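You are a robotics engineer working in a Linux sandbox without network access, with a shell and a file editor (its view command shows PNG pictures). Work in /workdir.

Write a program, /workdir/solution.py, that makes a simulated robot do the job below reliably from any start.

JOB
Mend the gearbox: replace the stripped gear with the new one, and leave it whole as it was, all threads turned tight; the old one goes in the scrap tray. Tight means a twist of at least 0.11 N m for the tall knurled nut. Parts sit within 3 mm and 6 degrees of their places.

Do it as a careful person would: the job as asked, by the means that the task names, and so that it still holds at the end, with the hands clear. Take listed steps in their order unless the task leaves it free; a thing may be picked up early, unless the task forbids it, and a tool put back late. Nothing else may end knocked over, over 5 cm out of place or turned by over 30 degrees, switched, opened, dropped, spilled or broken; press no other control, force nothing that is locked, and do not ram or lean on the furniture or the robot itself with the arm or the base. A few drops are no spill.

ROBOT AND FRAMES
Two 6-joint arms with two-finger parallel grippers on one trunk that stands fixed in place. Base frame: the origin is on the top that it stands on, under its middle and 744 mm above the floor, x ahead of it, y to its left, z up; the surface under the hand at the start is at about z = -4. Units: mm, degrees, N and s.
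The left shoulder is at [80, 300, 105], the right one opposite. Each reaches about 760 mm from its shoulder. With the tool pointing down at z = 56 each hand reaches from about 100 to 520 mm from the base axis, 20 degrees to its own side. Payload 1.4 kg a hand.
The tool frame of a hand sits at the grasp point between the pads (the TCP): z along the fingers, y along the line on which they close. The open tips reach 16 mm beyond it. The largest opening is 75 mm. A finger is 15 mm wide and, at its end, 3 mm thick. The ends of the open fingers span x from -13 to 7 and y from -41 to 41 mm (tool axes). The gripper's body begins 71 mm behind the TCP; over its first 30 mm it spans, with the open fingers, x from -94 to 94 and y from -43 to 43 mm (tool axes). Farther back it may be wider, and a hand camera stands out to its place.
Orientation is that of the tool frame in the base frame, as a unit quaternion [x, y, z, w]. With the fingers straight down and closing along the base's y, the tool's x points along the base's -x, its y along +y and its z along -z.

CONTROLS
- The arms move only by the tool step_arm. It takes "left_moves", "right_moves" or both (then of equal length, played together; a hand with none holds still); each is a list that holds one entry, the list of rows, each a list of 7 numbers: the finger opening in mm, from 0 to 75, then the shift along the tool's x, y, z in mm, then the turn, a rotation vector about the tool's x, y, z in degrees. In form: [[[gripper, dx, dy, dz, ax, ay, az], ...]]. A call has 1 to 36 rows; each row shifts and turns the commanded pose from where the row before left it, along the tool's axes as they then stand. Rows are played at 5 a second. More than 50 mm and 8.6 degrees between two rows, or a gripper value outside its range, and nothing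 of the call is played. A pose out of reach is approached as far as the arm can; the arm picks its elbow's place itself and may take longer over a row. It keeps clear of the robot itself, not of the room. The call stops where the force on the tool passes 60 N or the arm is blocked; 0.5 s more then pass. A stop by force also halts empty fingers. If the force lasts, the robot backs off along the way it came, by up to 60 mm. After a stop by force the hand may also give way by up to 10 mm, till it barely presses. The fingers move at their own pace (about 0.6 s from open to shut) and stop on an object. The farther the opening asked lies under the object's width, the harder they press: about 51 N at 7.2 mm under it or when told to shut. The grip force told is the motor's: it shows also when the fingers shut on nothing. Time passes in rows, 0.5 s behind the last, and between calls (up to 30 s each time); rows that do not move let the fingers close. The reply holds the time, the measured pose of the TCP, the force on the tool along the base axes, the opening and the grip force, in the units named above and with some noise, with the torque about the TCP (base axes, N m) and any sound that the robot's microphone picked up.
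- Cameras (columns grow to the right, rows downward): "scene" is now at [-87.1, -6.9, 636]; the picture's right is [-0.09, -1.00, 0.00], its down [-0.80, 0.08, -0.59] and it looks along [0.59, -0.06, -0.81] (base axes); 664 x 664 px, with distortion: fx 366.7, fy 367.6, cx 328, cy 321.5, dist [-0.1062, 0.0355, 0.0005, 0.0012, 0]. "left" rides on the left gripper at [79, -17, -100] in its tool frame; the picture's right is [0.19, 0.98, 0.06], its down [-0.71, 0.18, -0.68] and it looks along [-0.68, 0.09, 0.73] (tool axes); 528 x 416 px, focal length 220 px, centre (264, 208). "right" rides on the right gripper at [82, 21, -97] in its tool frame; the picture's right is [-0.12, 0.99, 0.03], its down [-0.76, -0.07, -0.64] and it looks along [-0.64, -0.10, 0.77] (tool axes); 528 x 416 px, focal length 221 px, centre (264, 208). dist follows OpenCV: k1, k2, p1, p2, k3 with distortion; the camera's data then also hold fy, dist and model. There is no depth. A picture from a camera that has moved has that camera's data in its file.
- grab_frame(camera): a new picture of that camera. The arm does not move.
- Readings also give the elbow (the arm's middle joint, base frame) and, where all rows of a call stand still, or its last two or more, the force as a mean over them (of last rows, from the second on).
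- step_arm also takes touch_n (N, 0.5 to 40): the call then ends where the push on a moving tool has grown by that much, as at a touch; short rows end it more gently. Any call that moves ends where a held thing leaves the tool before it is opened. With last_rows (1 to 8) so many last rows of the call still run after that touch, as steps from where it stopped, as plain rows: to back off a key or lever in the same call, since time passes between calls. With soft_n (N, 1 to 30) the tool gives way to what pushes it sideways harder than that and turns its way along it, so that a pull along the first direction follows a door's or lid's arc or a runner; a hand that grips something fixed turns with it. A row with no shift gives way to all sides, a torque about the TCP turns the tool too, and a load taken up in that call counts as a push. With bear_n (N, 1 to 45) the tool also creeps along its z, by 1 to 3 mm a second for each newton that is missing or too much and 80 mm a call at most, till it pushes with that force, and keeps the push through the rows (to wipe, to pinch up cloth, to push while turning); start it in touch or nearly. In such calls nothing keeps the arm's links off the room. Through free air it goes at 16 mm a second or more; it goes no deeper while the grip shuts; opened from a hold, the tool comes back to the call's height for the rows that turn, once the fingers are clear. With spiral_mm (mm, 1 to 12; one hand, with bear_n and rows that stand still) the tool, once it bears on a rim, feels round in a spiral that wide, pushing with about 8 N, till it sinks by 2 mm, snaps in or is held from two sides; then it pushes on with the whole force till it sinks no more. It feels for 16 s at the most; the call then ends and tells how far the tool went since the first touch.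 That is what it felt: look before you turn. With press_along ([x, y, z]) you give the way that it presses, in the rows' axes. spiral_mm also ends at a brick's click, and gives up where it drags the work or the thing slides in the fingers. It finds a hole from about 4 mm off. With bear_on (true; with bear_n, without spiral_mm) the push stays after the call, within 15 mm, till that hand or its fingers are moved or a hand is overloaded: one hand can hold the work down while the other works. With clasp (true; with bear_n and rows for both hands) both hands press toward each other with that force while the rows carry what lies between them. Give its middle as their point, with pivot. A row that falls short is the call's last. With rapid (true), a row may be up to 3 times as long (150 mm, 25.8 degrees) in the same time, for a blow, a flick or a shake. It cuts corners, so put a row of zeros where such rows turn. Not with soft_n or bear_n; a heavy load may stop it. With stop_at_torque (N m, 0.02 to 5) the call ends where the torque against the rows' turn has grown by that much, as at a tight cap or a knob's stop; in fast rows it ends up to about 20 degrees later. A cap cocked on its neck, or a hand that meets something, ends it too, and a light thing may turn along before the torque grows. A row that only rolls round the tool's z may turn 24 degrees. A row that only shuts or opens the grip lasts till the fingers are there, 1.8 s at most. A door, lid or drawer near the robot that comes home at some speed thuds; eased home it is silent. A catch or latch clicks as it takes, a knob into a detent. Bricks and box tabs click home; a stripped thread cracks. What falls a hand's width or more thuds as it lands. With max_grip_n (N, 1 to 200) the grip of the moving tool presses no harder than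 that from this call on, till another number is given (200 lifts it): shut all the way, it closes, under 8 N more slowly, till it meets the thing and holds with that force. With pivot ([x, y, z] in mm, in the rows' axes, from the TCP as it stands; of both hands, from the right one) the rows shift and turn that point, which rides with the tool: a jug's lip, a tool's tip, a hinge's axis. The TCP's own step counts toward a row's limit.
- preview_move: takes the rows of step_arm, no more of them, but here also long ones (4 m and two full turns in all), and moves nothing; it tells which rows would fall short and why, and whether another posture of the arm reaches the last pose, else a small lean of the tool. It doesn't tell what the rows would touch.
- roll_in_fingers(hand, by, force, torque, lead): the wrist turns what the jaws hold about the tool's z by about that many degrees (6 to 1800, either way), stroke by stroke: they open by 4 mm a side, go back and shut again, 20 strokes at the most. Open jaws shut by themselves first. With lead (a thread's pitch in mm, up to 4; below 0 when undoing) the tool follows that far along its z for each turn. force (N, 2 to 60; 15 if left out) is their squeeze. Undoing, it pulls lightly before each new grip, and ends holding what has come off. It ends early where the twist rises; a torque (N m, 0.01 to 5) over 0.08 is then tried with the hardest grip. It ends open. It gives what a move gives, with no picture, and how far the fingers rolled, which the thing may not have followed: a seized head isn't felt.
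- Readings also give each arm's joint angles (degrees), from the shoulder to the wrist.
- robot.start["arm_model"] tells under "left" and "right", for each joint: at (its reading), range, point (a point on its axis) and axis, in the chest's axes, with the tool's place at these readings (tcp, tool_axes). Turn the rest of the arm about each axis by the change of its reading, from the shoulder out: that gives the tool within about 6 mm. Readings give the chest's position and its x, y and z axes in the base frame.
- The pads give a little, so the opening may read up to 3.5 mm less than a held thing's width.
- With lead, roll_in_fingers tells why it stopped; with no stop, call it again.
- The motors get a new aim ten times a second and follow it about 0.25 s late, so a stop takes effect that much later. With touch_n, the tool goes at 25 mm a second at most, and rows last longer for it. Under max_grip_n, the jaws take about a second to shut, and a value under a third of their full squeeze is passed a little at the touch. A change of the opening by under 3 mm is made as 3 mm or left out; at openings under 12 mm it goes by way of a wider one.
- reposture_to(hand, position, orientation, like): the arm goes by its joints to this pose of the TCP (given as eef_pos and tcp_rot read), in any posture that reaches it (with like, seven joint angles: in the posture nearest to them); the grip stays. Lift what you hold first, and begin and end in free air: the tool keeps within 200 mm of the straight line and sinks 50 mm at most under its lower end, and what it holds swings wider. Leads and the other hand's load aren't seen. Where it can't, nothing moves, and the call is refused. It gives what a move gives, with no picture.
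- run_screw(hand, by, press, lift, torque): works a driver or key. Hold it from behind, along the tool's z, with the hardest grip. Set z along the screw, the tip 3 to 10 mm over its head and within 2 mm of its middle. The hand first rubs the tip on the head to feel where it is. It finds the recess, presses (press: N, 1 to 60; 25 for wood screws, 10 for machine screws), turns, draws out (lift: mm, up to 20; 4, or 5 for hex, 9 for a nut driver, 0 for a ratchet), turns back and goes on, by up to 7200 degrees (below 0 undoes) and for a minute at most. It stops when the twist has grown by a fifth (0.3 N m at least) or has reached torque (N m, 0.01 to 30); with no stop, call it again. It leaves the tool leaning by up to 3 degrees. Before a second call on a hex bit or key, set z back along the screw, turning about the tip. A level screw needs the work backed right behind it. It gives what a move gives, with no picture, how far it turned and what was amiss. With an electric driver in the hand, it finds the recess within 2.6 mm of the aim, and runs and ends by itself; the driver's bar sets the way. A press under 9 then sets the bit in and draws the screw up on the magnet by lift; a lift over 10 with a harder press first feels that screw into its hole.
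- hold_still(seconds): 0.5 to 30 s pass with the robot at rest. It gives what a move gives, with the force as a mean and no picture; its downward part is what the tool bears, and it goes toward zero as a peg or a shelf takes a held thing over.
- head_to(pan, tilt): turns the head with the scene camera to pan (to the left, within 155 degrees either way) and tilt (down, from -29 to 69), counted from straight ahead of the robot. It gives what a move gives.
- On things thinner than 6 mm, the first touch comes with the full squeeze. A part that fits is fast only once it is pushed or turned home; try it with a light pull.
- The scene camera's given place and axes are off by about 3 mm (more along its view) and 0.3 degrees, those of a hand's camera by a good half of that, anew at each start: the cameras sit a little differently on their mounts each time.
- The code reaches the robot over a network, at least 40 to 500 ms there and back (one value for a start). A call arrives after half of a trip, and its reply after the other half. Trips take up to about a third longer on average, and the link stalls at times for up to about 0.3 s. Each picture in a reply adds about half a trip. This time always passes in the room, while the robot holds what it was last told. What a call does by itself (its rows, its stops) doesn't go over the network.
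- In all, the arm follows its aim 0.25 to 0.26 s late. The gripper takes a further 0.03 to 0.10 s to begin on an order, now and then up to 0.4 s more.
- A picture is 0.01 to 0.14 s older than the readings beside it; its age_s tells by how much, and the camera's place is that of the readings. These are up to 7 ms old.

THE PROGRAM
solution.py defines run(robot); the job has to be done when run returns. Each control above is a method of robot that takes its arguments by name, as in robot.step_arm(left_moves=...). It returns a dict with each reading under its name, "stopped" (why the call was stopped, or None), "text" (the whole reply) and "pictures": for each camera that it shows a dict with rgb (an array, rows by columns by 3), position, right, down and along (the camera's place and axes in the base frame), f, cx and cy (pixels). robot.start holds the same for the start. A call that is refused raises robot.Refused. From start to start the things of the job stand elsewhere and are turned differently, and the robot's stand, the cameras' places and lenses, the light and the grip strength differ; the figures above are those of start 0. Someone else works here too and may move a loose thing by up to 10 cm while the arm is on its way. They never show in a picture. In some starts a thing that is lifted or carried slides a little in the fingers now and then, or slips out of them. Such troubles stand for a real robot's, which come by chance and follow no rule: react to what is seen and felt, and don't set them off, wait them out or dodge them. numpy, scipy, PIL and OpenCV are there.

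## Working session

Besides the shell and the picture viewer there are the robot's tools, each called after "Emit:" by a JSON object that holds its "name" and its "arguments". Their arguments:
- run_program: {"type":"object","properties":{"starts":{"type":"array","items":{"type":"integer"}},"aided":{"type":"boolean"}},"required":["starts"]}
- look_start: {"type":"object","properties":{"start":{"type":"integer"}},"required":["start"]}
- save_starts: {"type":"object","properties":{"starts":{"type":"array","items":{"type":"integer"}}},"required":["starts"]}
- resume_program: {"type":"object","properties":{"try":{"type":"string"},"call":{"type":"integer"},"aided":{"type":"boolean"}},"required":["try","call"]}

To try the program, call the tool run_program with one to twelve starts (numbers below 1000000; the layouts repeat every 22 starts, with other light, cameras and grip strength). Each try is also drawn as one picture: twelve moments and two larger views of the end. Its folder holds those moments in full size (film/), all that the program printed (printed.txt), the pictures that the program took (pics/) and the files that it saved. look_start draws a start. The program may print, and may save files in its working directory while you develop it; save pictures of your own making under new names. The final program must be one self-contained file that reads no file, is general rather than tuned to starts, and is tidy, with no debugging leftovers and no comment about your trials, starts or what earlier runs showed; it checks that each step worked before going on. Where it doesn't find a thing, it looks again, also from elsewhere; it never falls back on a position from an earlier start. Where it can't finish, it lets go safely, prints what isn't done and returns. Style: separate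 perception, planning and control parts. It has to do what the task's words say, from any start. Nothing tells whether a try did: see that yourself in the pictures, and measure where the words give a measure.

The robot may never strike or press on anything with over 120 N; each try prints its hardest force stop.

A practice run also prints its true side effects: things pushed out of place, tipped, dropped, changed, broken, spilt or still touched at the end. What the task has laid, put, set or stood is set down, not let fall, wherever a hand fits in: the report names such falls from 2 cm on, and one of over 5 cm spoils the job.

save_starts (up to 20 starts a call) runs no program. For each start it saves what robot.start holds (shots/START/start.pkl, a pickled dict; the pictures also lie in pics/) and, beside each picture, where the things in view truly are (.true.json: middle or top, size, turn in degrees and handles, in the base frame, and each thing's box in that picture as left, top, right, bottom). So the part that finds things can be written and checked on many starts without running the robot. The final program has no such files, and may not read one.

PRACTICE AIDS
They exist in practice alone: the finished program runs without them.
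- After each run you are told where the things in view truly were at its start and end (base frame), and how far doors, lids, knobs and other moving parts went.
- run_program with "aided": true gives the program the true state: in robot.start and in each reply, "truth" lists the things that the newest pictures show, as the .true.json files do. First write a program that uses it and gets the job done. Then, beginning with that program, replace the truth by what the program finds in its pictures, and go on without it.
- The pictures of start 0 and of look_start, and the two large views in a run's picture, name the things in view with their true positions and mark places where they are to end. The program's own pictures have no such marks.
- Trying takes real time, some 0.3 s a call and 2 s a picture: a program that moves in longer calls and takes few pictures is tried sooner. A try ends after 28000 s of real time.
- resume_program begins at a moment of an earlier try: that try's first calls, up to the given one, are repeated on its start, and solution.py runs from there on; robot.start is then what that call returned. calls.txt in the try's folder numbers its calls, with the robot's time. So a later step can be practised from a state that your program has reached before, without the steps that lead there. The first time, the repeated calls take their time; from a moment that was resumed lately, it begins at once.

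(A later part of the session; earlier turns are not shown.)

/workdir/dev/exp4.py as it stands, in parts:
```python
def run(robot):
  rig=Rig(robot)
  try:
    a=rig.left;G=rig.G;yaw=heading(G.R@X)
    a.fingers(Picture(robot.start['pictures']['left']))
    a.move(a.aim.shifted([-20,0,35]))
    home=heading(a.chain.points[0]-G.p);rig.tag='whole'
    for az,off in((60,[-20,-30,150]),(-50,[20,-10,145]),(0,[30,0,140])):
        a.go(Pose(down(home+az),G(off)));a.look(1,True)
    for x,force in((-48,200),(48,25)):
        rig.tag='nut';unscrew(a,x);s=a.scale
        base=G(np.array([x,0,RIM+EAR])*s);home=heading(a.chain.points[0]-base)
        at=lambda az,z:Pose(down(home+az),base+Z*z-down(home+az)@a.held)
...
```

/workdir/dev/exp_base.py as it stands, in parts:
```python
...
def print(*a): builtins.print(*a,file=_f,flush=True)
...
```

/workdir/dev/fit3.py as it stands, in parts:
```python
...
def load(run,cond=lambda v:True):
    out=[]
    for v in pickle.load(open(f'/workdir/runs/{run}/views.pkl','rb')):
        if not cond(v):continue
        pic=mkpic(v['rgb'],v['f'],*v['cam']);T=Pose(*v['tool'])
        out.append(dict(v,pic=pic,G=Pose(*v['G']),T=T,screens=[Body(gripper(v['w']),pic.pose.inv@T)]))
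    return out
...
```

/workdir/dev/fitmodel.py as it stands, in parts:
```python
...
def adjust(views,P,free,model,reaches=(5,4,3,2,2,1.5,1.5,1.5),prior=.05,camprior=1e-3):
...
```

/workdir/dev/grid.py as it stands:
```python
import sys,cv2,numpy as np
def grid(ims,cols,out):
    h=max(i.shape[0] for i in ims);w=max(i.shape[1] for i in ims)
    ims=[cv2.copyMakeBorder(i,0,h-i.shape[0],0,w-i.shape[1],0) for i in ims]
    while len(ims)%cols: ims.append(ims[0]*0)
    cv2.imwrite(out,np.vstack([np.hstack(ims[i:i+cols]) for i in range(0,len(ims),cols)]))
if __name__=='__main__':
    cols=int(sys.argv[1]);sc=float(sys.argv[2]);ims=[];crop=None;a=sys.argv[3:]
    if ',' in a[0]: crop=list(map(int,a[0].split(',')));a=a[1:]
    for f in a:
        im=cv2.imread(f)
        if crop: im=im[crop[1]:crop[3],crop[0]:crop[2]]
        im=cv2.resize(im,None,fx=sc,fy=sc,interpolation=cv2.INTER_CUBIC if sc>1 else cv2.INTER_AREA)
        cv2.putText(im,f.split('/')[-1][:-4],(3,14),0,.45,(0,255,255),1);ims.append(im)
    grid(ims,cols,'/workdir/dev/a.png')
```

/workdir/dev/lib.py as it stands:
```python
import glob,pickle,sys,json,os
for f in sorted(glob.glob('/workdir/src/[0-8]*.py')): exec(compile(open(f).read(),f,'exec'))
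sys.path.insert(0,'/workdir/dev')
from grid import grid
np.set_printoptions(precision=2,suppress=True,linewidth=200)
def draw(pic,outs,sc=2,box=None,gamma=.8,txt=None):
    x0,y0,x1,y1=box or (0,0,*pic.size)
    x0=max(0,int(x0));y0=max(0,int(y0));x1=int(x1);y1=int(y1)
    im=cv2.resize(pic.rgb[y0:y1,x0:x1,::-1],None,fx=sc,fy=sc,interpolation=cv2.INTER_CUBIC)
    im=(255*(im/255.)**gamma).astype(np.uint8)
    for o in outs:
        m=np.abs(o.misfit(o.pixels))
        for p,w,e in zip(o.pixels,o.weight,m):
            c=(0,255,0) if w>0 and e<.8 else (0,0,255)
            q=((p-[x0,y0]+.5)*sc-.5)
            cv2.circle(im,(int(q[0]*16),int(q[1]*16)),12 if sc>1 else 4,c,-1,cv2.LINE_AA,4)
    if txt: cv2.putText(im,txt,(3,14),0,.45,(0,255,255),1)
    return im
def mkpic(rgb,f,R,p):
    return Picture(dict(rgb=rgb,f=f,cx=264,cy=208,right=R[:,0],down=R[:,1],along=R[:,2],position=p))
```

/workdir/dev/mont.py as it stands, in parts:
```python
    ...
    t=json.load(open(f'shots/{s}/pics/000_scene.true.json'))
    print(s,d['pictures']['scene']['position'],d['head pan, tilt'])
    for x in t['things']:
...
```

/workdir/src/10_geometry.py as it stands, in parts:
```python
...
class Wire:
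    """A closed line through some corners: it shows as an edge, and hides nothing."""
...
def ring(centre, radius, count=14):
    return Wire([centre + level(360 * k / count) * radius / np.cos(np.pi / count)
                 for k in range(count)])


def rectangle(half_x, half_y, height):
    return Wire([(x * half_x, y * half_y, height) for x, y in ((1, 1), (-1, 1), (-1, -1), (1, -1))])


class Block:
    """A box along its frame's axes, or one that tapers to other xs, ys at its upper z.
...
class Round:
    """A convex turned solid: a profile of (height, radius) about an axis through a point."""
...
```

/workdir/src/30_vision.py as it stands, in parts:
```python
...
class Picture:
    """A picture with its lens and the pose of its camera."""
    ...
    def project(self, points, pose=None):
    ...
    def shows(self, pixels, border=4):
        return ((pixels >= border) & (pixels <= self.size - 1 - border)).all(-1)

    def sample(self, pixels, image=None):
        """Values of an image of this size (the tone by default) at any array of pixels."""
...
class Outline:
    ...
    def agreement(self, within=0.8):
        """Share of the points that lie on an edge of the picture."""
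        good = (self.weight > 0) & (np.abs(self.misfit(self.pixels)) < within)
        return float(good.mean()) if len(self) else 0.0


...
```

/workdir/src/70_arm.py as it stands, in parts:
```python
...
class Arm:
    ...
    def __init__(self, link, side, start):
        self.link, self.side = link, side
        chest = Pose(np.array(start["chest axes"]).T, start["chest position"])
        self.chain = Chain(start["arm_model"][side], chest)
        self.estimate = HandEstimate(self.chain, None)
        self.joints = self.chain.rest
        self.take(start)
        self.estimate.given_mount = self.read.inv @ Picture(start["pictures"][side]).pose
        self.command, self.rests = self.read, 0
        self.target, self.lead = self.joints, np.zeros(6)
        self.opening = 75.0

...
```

```bash
cd /workdir/dev && cat > fit4.py <<'E'
from fit3 import *
P0=dict(bx0=-180.3,bx1=65,by0=-40.1,by1=69.8,bz0=0,bz=18,si=9.2,scr=3.1,ix=34.4,iy=27.4,hx=36.9,hy=29.9,hz0=41,gx=57,gy=8.7,gz0=56.5,gz=68.8,sr=2.47,sz=83,cx=-11,cy=-3,dz=66,hr=7.75,hz=82,br=2.85,px=19.5,py=-3,pz=66,pr=2.6,rr=17.2,shz=76,shr=2.5,fz=58,
 my=20.5,mz=59.3,mr=42.2,b0=-153.7,b1=-133.8,mb=42.4,lx=37,ly=29.9,lz=86,ex=59.1,ey=8.9,ez=72.5,rx=15.6,ry=5,rz=97.5,hole=3.5)
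def model(p,tag):
    g=type('g',(),p);rim=69;ax=(0,g.my,g.mz)
    F=[Block((g.bx0,g.bx1),(g.by0,g.by1),(g.bz0,g.bz),spacing=4),Block((-90,-37),(-12,32),(42,60),sharp=False),
       Round(ax,[(-170,g.mr),(-110,g.mr)],0,[(g.b0,g.mb),(g.b1,g.mb)],3),Round(ax,[(-180,30),(-170,41.2),(-110,41.2),(-90,25)],0,sharp=False),
       *(ring(np.array([x,y,g.bz+.5]),g.scr,10) for x in(g.bx0+g.si,g.bx1-g.si) for y in(g.by0+g.si,g.by1-g.si)),
       Block((-g.hx,g.hx),(-g.hy,g.hy),(g.hz0,rim),solid=False),rectangle(g.ix,g.iy,rim),Block((-36.7,36.7),(-29.7,29.7),(g.hz0+.2,57),sharp=False)]
    for s in(-1,1):
        F+=[Block((s*34.8,s*36.7),(-29.7,29.7),(45,68.8),sharp=False),Block((-36.7,36.7),(s*27.8,s*29.7),(45,68.8),sharp=False),Block((s*36,s*g.gx),(-g.gy,g.gy),(g.gz0,g.gz)),Round((s*48,0,0),[(69,g.sr),(g.sz,g.sr)],spacing=1.5)]
    if tag=='open':F+=[Round((g.cx,g.cy,0),[(g.dz,g.hr),(g.hz,g.hr)]),ring(np.array([g.cx,g.cy,g.hz]),g.br),ring(np.array([g.cx,g.cy,g.dz]),g.rr,40)]
    if tag=='empty':F+=[Round((g.cx,g.cy,0),[(g.fz,g.shr),(g.shz,g.shr)],spacing=1.5)]
    if tag in('open','empty'):F+=[ring(np.array([g.px,g.py,g.pz]),g.pr)]
    else: F+=[Block((-g.lx,g.lx),(-g.ly,g.ly),(rim,g.lz)),Block((-g.ex,g.ex),(-g.ey,g.ey),(rim,g.ez)),Block((-g.rx,g.rx),(-g.ry,g.ry),(g.lz,g.rz))]
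    if tag=='lid on':F+=[ring(np.array([x,0,g.ez]),g.hole) for x in(-48,48)]
    if tag=='whole':F+=[Round((x,0,0),[(72,9),(104,9)],sharp=False) for x in(-48,48)]
    return F
if __name__=='__main__':
    views=[]
    for r in ('009_start0','010_start7','010_start12','010_start21','011_start15','011_start38'): views+=load(r,lambda v:v['tag'] in('open','empty','whole'))
    for v in views:v['kw']=(v['tag'],)
    for v in pickle.load(open('views.pkl','rb'))[1][::4]:
        v['pic'].tone=np.sqrt(v['pic'].rgb.astype(np.float32)+8)*20;v['kw']=('whole',);v['tag']='old';views.append(v)
    free=[k for k in P0 if k!='hole']
    adjust(views,P0,[],model,(4,3,3,2,2))
    views=[v for v in views if v['o'].agreement()>.55];print(len(views))
    P=adjust(views,P0,free,model,(3,3,2,2,2,1.5,1.5))
    P=adjust(views,P,free,model,(1.5,)*6)
    print(np.mean([v['o'].agreement() for v in views]))
    ims=[]
    for v in [v for v in views if v['tag']=='empty'][1:20:6]+[v for v in views if v['tag']=='whole'][1:6:4]:
        c=v['pic'].project(v['G'](Z*65));ims.append(draw(v['pic'],[v['o']],3,(c[0]-110,c[1]-80,c[0]+110,c[1]+80)))
    grid(ims,3,'a.png')
E
time python3 fit4.py; grep -A1 "^nut" ../runs/010_start7/log.txt | grep " T "
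```

```text
sd {}
124
bx0=-180.68,bx1=65.15,by0=-40.12,by1=69.98,bz0=1.12,bz=18.44,si=9.23,scr=3.17,ix=34.17,iy=27.15,hx=36.88,hy=29.88,hz0=41.32,gx=56.61,gy=8.63,gz0=56.57,gz=68.90,sr=2.47,sz=83.39,cx=-10.98,cy=-2.99,dz=66.53,hr=7.77,hz=82.25,br=2.79,px=20.10,py=-4.50,pz=65.52,pr=2.14,rr=17.16,shz=75.82,shr=2.46,fz=59.29,my=20.60,mz=60.07,mr=42.24,b0=-154.05,b1=-133.91,mb=42.53,lx=36.96,ly=29.95,lz=86.38,ex=59.28,ey=8.87,ez=72.03,rx=15.52,ry=5.07,rz=97.35
sd {'pz': 0.17}
bx0=-180.62,bx1=65.15,by0=-40.11,by1=69.96,bz0=1.18,bz=18.48,si=9.24,scr=3.15,ix=34.15,iy=27.14,hx=36.88,hy=29.88,hz0=41.35,gx=56.58,gy=8.63,gz0=56.59,gz=68.91,sr=2.47,sz=83.41,cx=-10.98,cy=-3.00,dz=66.52,hr=7.77,hz=82.21,br=2.79,px=19.75,py=-5.33,pz=67.44,pr=2.39,rr=17.15,shz=75.79,shr=2.46,fz=59.30,my=20.60,mz=60.09,mr=42.23,b0=-153.97,b1=-133.87,mb=42.52,lx=36.96,ly=29.94,lz=86.40,ex=59.23,ey=8.83,ez=72.17,rx=15.51,ry=5.07,rz=97.35
sd {}
0.8616560842904447
      T rled nut [47.7 -0.8 92. ] 177.0 0
      T rled nut [47.7 -0.8 92. ] 178.0 0
      T rled nut [45.7 -2.9 97. ] 178.0 1
      T rled nut [45.7 -2.9 97. ] 178.0 0
      T rled nut [44.7 -2.9 97. ] 178.0 1
      T rled nut [45.7 -1.9 97. ] 179.0 0
      T rled nut [45.7 -0.9 97. ] 179.0 0
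      T rled nut [44.7  0.1 97. ] 179.0 0
      T rled nut [45.7  0.1 97. ] 179.0 0
real	0m50.482s
user	1m19.758s
sys	0m0.613s
```

View /workdir/dev/a.png

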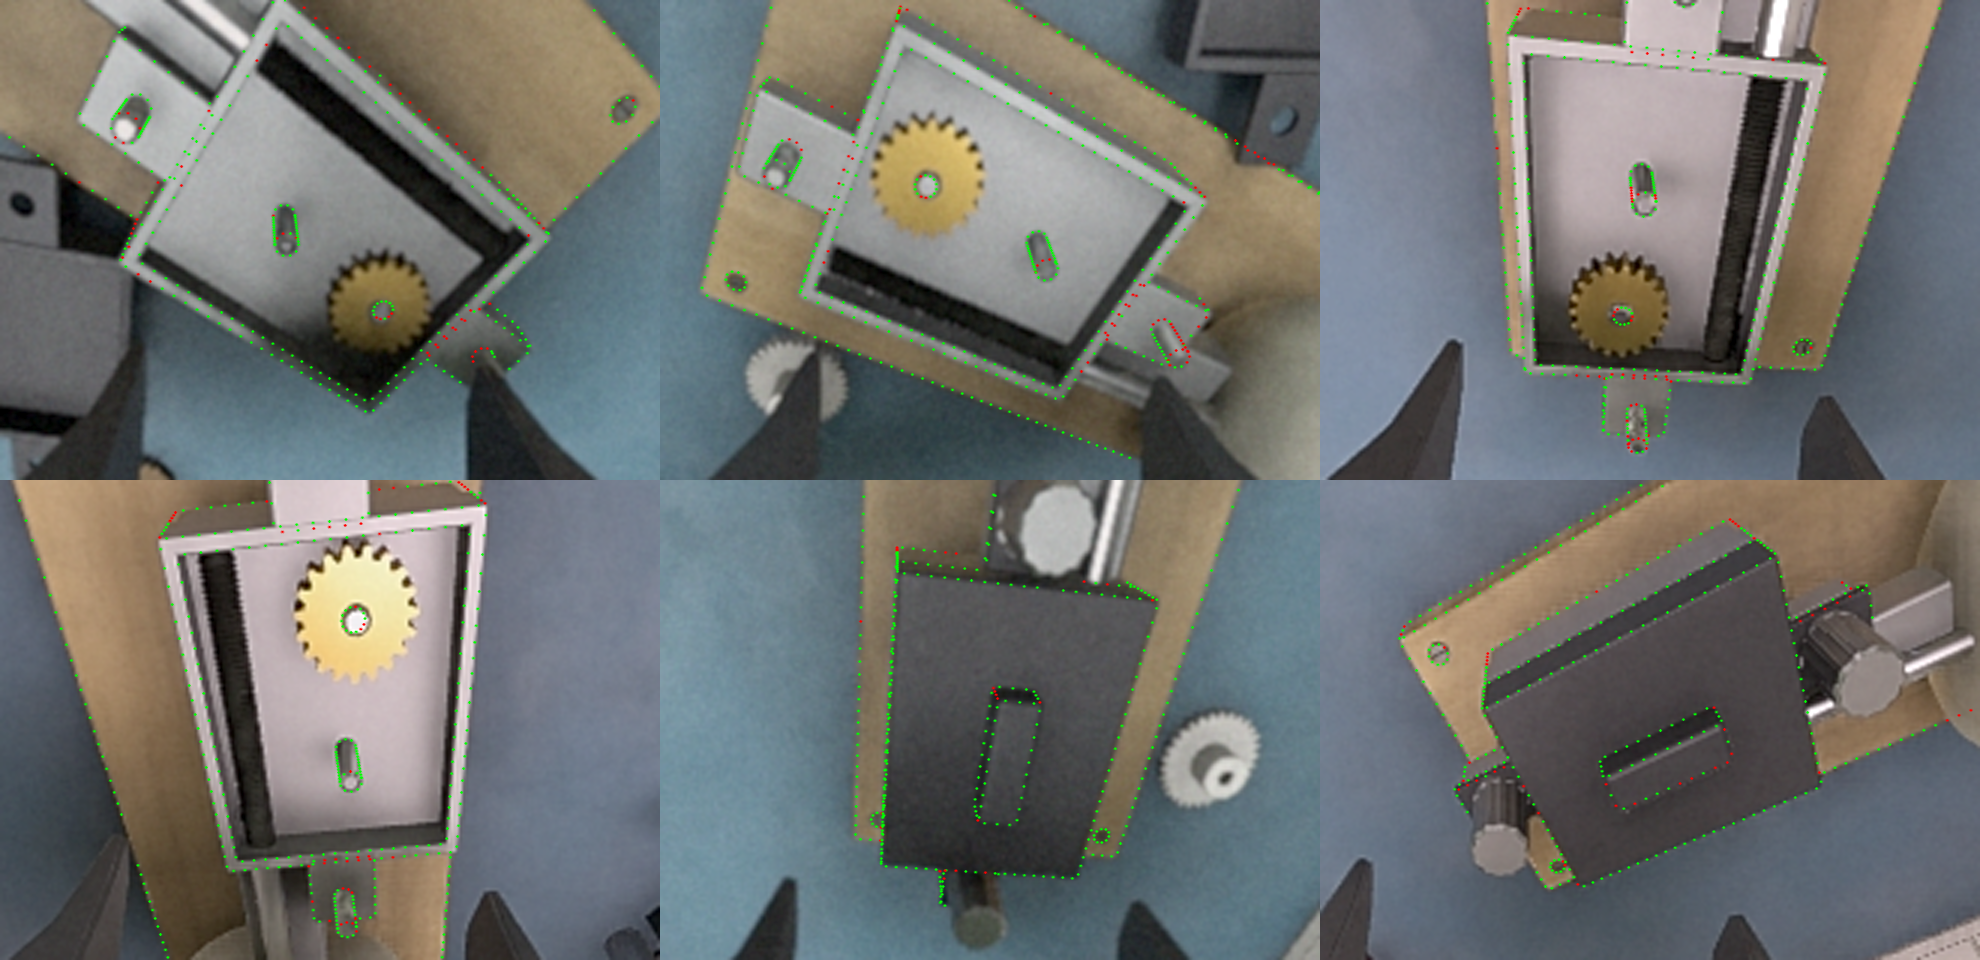

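```bash
cd /workdir && cat > src/20_models.py <<'E'
# =====================================================================================
# Shapes of the things, in mm at their nominal size
# =====================================================================================
# Gearbox frame: origin on the table midway between the studs, x away from the motor, z up.
# A part's frame has its origin in the middle of its underside.

BOARD_TOP, RIM = 18.5, 69.0
STUD_X, STUD_TOP, THREAD_LENGTH, PITCH = 48.0, 83.4, 4.3, 0.8
SHAFT_FOOT, SHAFT_TOP = np.array([-11.0, -3.0, 58.2]), 75.8
MOTOR_AXIS = (0, 20.6, 60.1)
EAR, LID_ROOF, LID_TOP = 3.2, 17.4, 28.4
NUT_RADIUS, NUT_HEIGHT = 7.9, 27.2
GEAR_RADIUS, DISC, HUB_RADIUS, GEAR_HEIGHT = 18.3, 8.3, 7.8, 24.0
TRAY_FLOOR, TRAY_RIM = 4.0, 25.0

FRAME = [
    Block((-180.6, 65.15), (-40.1, 70), (1.2, BOARD_TOP), spacing=4),
    *(ring((x, y, BOARD_TOP + 0.5), 3.15, 10) for x in (-171.4, 55.9) for y in (-30.9, 60.7)),
    Round(MOTOR_AXIS, [(-170, 42.2), (-110, 42.2)], 0, [(-154, 42.5), (-133.9, 42.5)], 3),
    Round(MOTOR_AXIS, [(-180, 30), (-170, 41.2), (-110, 41.2), (-90, 25)], 0, sharp=False),
    Block((-215, -37), (14, 27), (54, 66), sharp=False),
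    Block((-95, 25), (-10, 27), (BOARD_TOP, 45), sharp=False),
    Block((-36.9, 36.9), (-29.9, 29.9), (41.35, RIM), solid=False), rectangle(34.15, 27.15, RIM),
    Block((-36.7, 36.7), (-29.7, 29.7), (41.5, 58), sharp=False),
    *(Block((s * 34.5, s * 36.7), (-29.7, 29.7), (58, RIM - 0.2), sharp=False) for s in (-1, 1)),
    *(Block((-36.7, 36.7), (s * 27.5, s * 29.7), (58, RIM - 0.2), sharp=False) for s in (-1, 1)),
    *(Block((s * 36, s * 56.6), (-8.6, 8.6), (56.6, RIM - 0.1)) for s in (-1, 1)),
    *(Round((s * STUD_X, 0, 0), [(RIM, 2.47), (STUD_TOP, 2.47)]) for s in (-1, 1)),
    Round(SHAFT_FOOT * [1, 1, 0], [(59.3, 2.46), (SHAFT_TOP, 2.46)])]
LID = [
    Block((-37, 37), (-29.95, 29.95), (0, LID_ROOF)),
    Block((-59.2, 59.2), (-8.85, 8.85), (0, EAR)),
    Block((-15.5, 15.5), (-5.05, 5.05), (LID_ROOF, LID_TOP)),
    *(ring((s * STUD_X, 0, EAR), 3.4, 10) for s in (-1, 1))]
NUT = [Round((0, 0, 0), [(0, NUT_RADIUS), (NUT_HEIGHT, NUT_RADIUS)], spacing=1.2)]
GEAR = [
    Round((0, 0, 0), [(0, GEAR_RADIUS), (DISC, GEAR_RADIUS)], spacing=2.5),
    Round((0, 0, 0), [(DISC, HUB_RADIUS), (GEAR_HEIGHT, HUB_RADIUS)], spacing=1.5),
    *(ring((0, 0, z), 2.8) for z in (0, GEAR_HEIGHT))]


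def tray(length, width):
    """The tray's rim, with its cut corners, and its walls and floor."""
    a, b, cut = length / 2, width / 2, 7
    half = [(a, cut - b), (a, b - cut), (a - cut, b), (cut - a, b)]
    return [Wire([(s * x, s * y, TRAY_RIM) for s in (1, -1) for x, y in half]),
            Block((6 - a, a - 6), (6 - b, b - 6), (0, TRAY_FLOOR), sharp=False),
            *(Block((s * (a - 6), s * a), (-b, b), (3, TRAY_RIM), sharp=False) for s in (1, -1)),
            *(Block((-a, a), (s * (b - 6), s * b), (3, TRAY_RIM), sharp=False) for s in (1, -1))]


TIP = 15.0  # the fingertips, along the tool's z


def gripper(opening):
    """The fingers, and the body and the camera behind them, in the tool's frame."""
    shapes = [Block((-94, 35), (-65, 65), (-130, -66), sharp=False)]
    for side in (-1, 1):
        def ys(inner, outer):
            return side * (opening / 2 + inner), side * (opening / 2 + outer)
        shapes += [
            Block((-33.3, 5.8), ys(0.8, 8.45), (-18, 14), ((-6.2, 5.45), ys(0.05, 2.85)),
                  spacing=1.5),
            Block((-60, 14), ys(0, 30), (-66, -17), ((-33, 8), ys(0.3, 9)), sharp=False)]
    return shapes
E
sed -i 's/return Wire(\[centre + level/return Wire([np.array(centre) + level/' src/10_geometry.py
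cd dev && cat > t.py <<'E'
exec(open('lib.py').read())
ims=[]
for st in (1,3,7,8,10,14,19,20,26,31,35,38):
    s=pickle.load(open(f'../shots/{st}/start.pkl','rb'));pic=Picture(s['pictures']['scene'])
    xs,ys=np.mgrid[650:-150:-2,500:-500:-2]
    px=pic.project(np.dstack([xs,ys,xs*0-5]));im=pic.sample(px,pic.rgb)*pic.shows(px)[...,None]
    ims.append(np.ascontiguousarray(im[...,::-1]));cv2.putText(ims[-1],str(st),(3,14),0,.5,(0,255,255))
    for x in range(-100,601,100):
        for y in range(-400,401,100): cv2.circle(ims[-1],((500-y)//2,(650-x)//2),1,(0,255,0),-1)
    print(st,pic.pose.p,s['head pan, tilt'],s['chest position'])
grid(ims,4,'a.png')
E
python3 t.py
```

```text
1 [-90.4  -6.1 632. ] [-5.0, 57.2] [0.1, -0.1, 104.9]
3 [-97.8  -6.  624.5] [-5.5, 63.6] [0.1, 0.0, 104.9]
7 [-83.3   7.8 641.4] [5.8, 49.8] [-0.1, -0.1, 105.1]
8 [-94.8  -6.6 627.5] [-5.8, 60.9] [-0.1, 0.1, 105.0]
10 [-106.8   17.2  619.1] [17.9, 68.8] [-0.1, -0.1, 105.0]
14 [-95.7  -0.2 626.2] [-0.2, 62.0] [0.0, -0.2, 105.0]
19 [-104.2   -3.7  619.1] [-3.7, 68.8] [-0.0, 0.2, 104.9]
20 [-78.7 -16.6 651. ] [-11.6, 42.9] [-0.1, 0.0, 104.8]
26 [-97.2  30.2 631.7] [25.7, 57.3] [0.1, -0.0, 104.9]
31 [-84.9 -12.8 640. ] [-9.7, 50.8] [-0.0, -0.3, 104.9]
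35 [-90.1 -13.3 633.4] [-10.8, 56.0] [0.0, -0.1, 105.0]
38 [-94.1   3.6 627.9] [3.2, 60.6] [-0.0, 0.1, 105.1]
```

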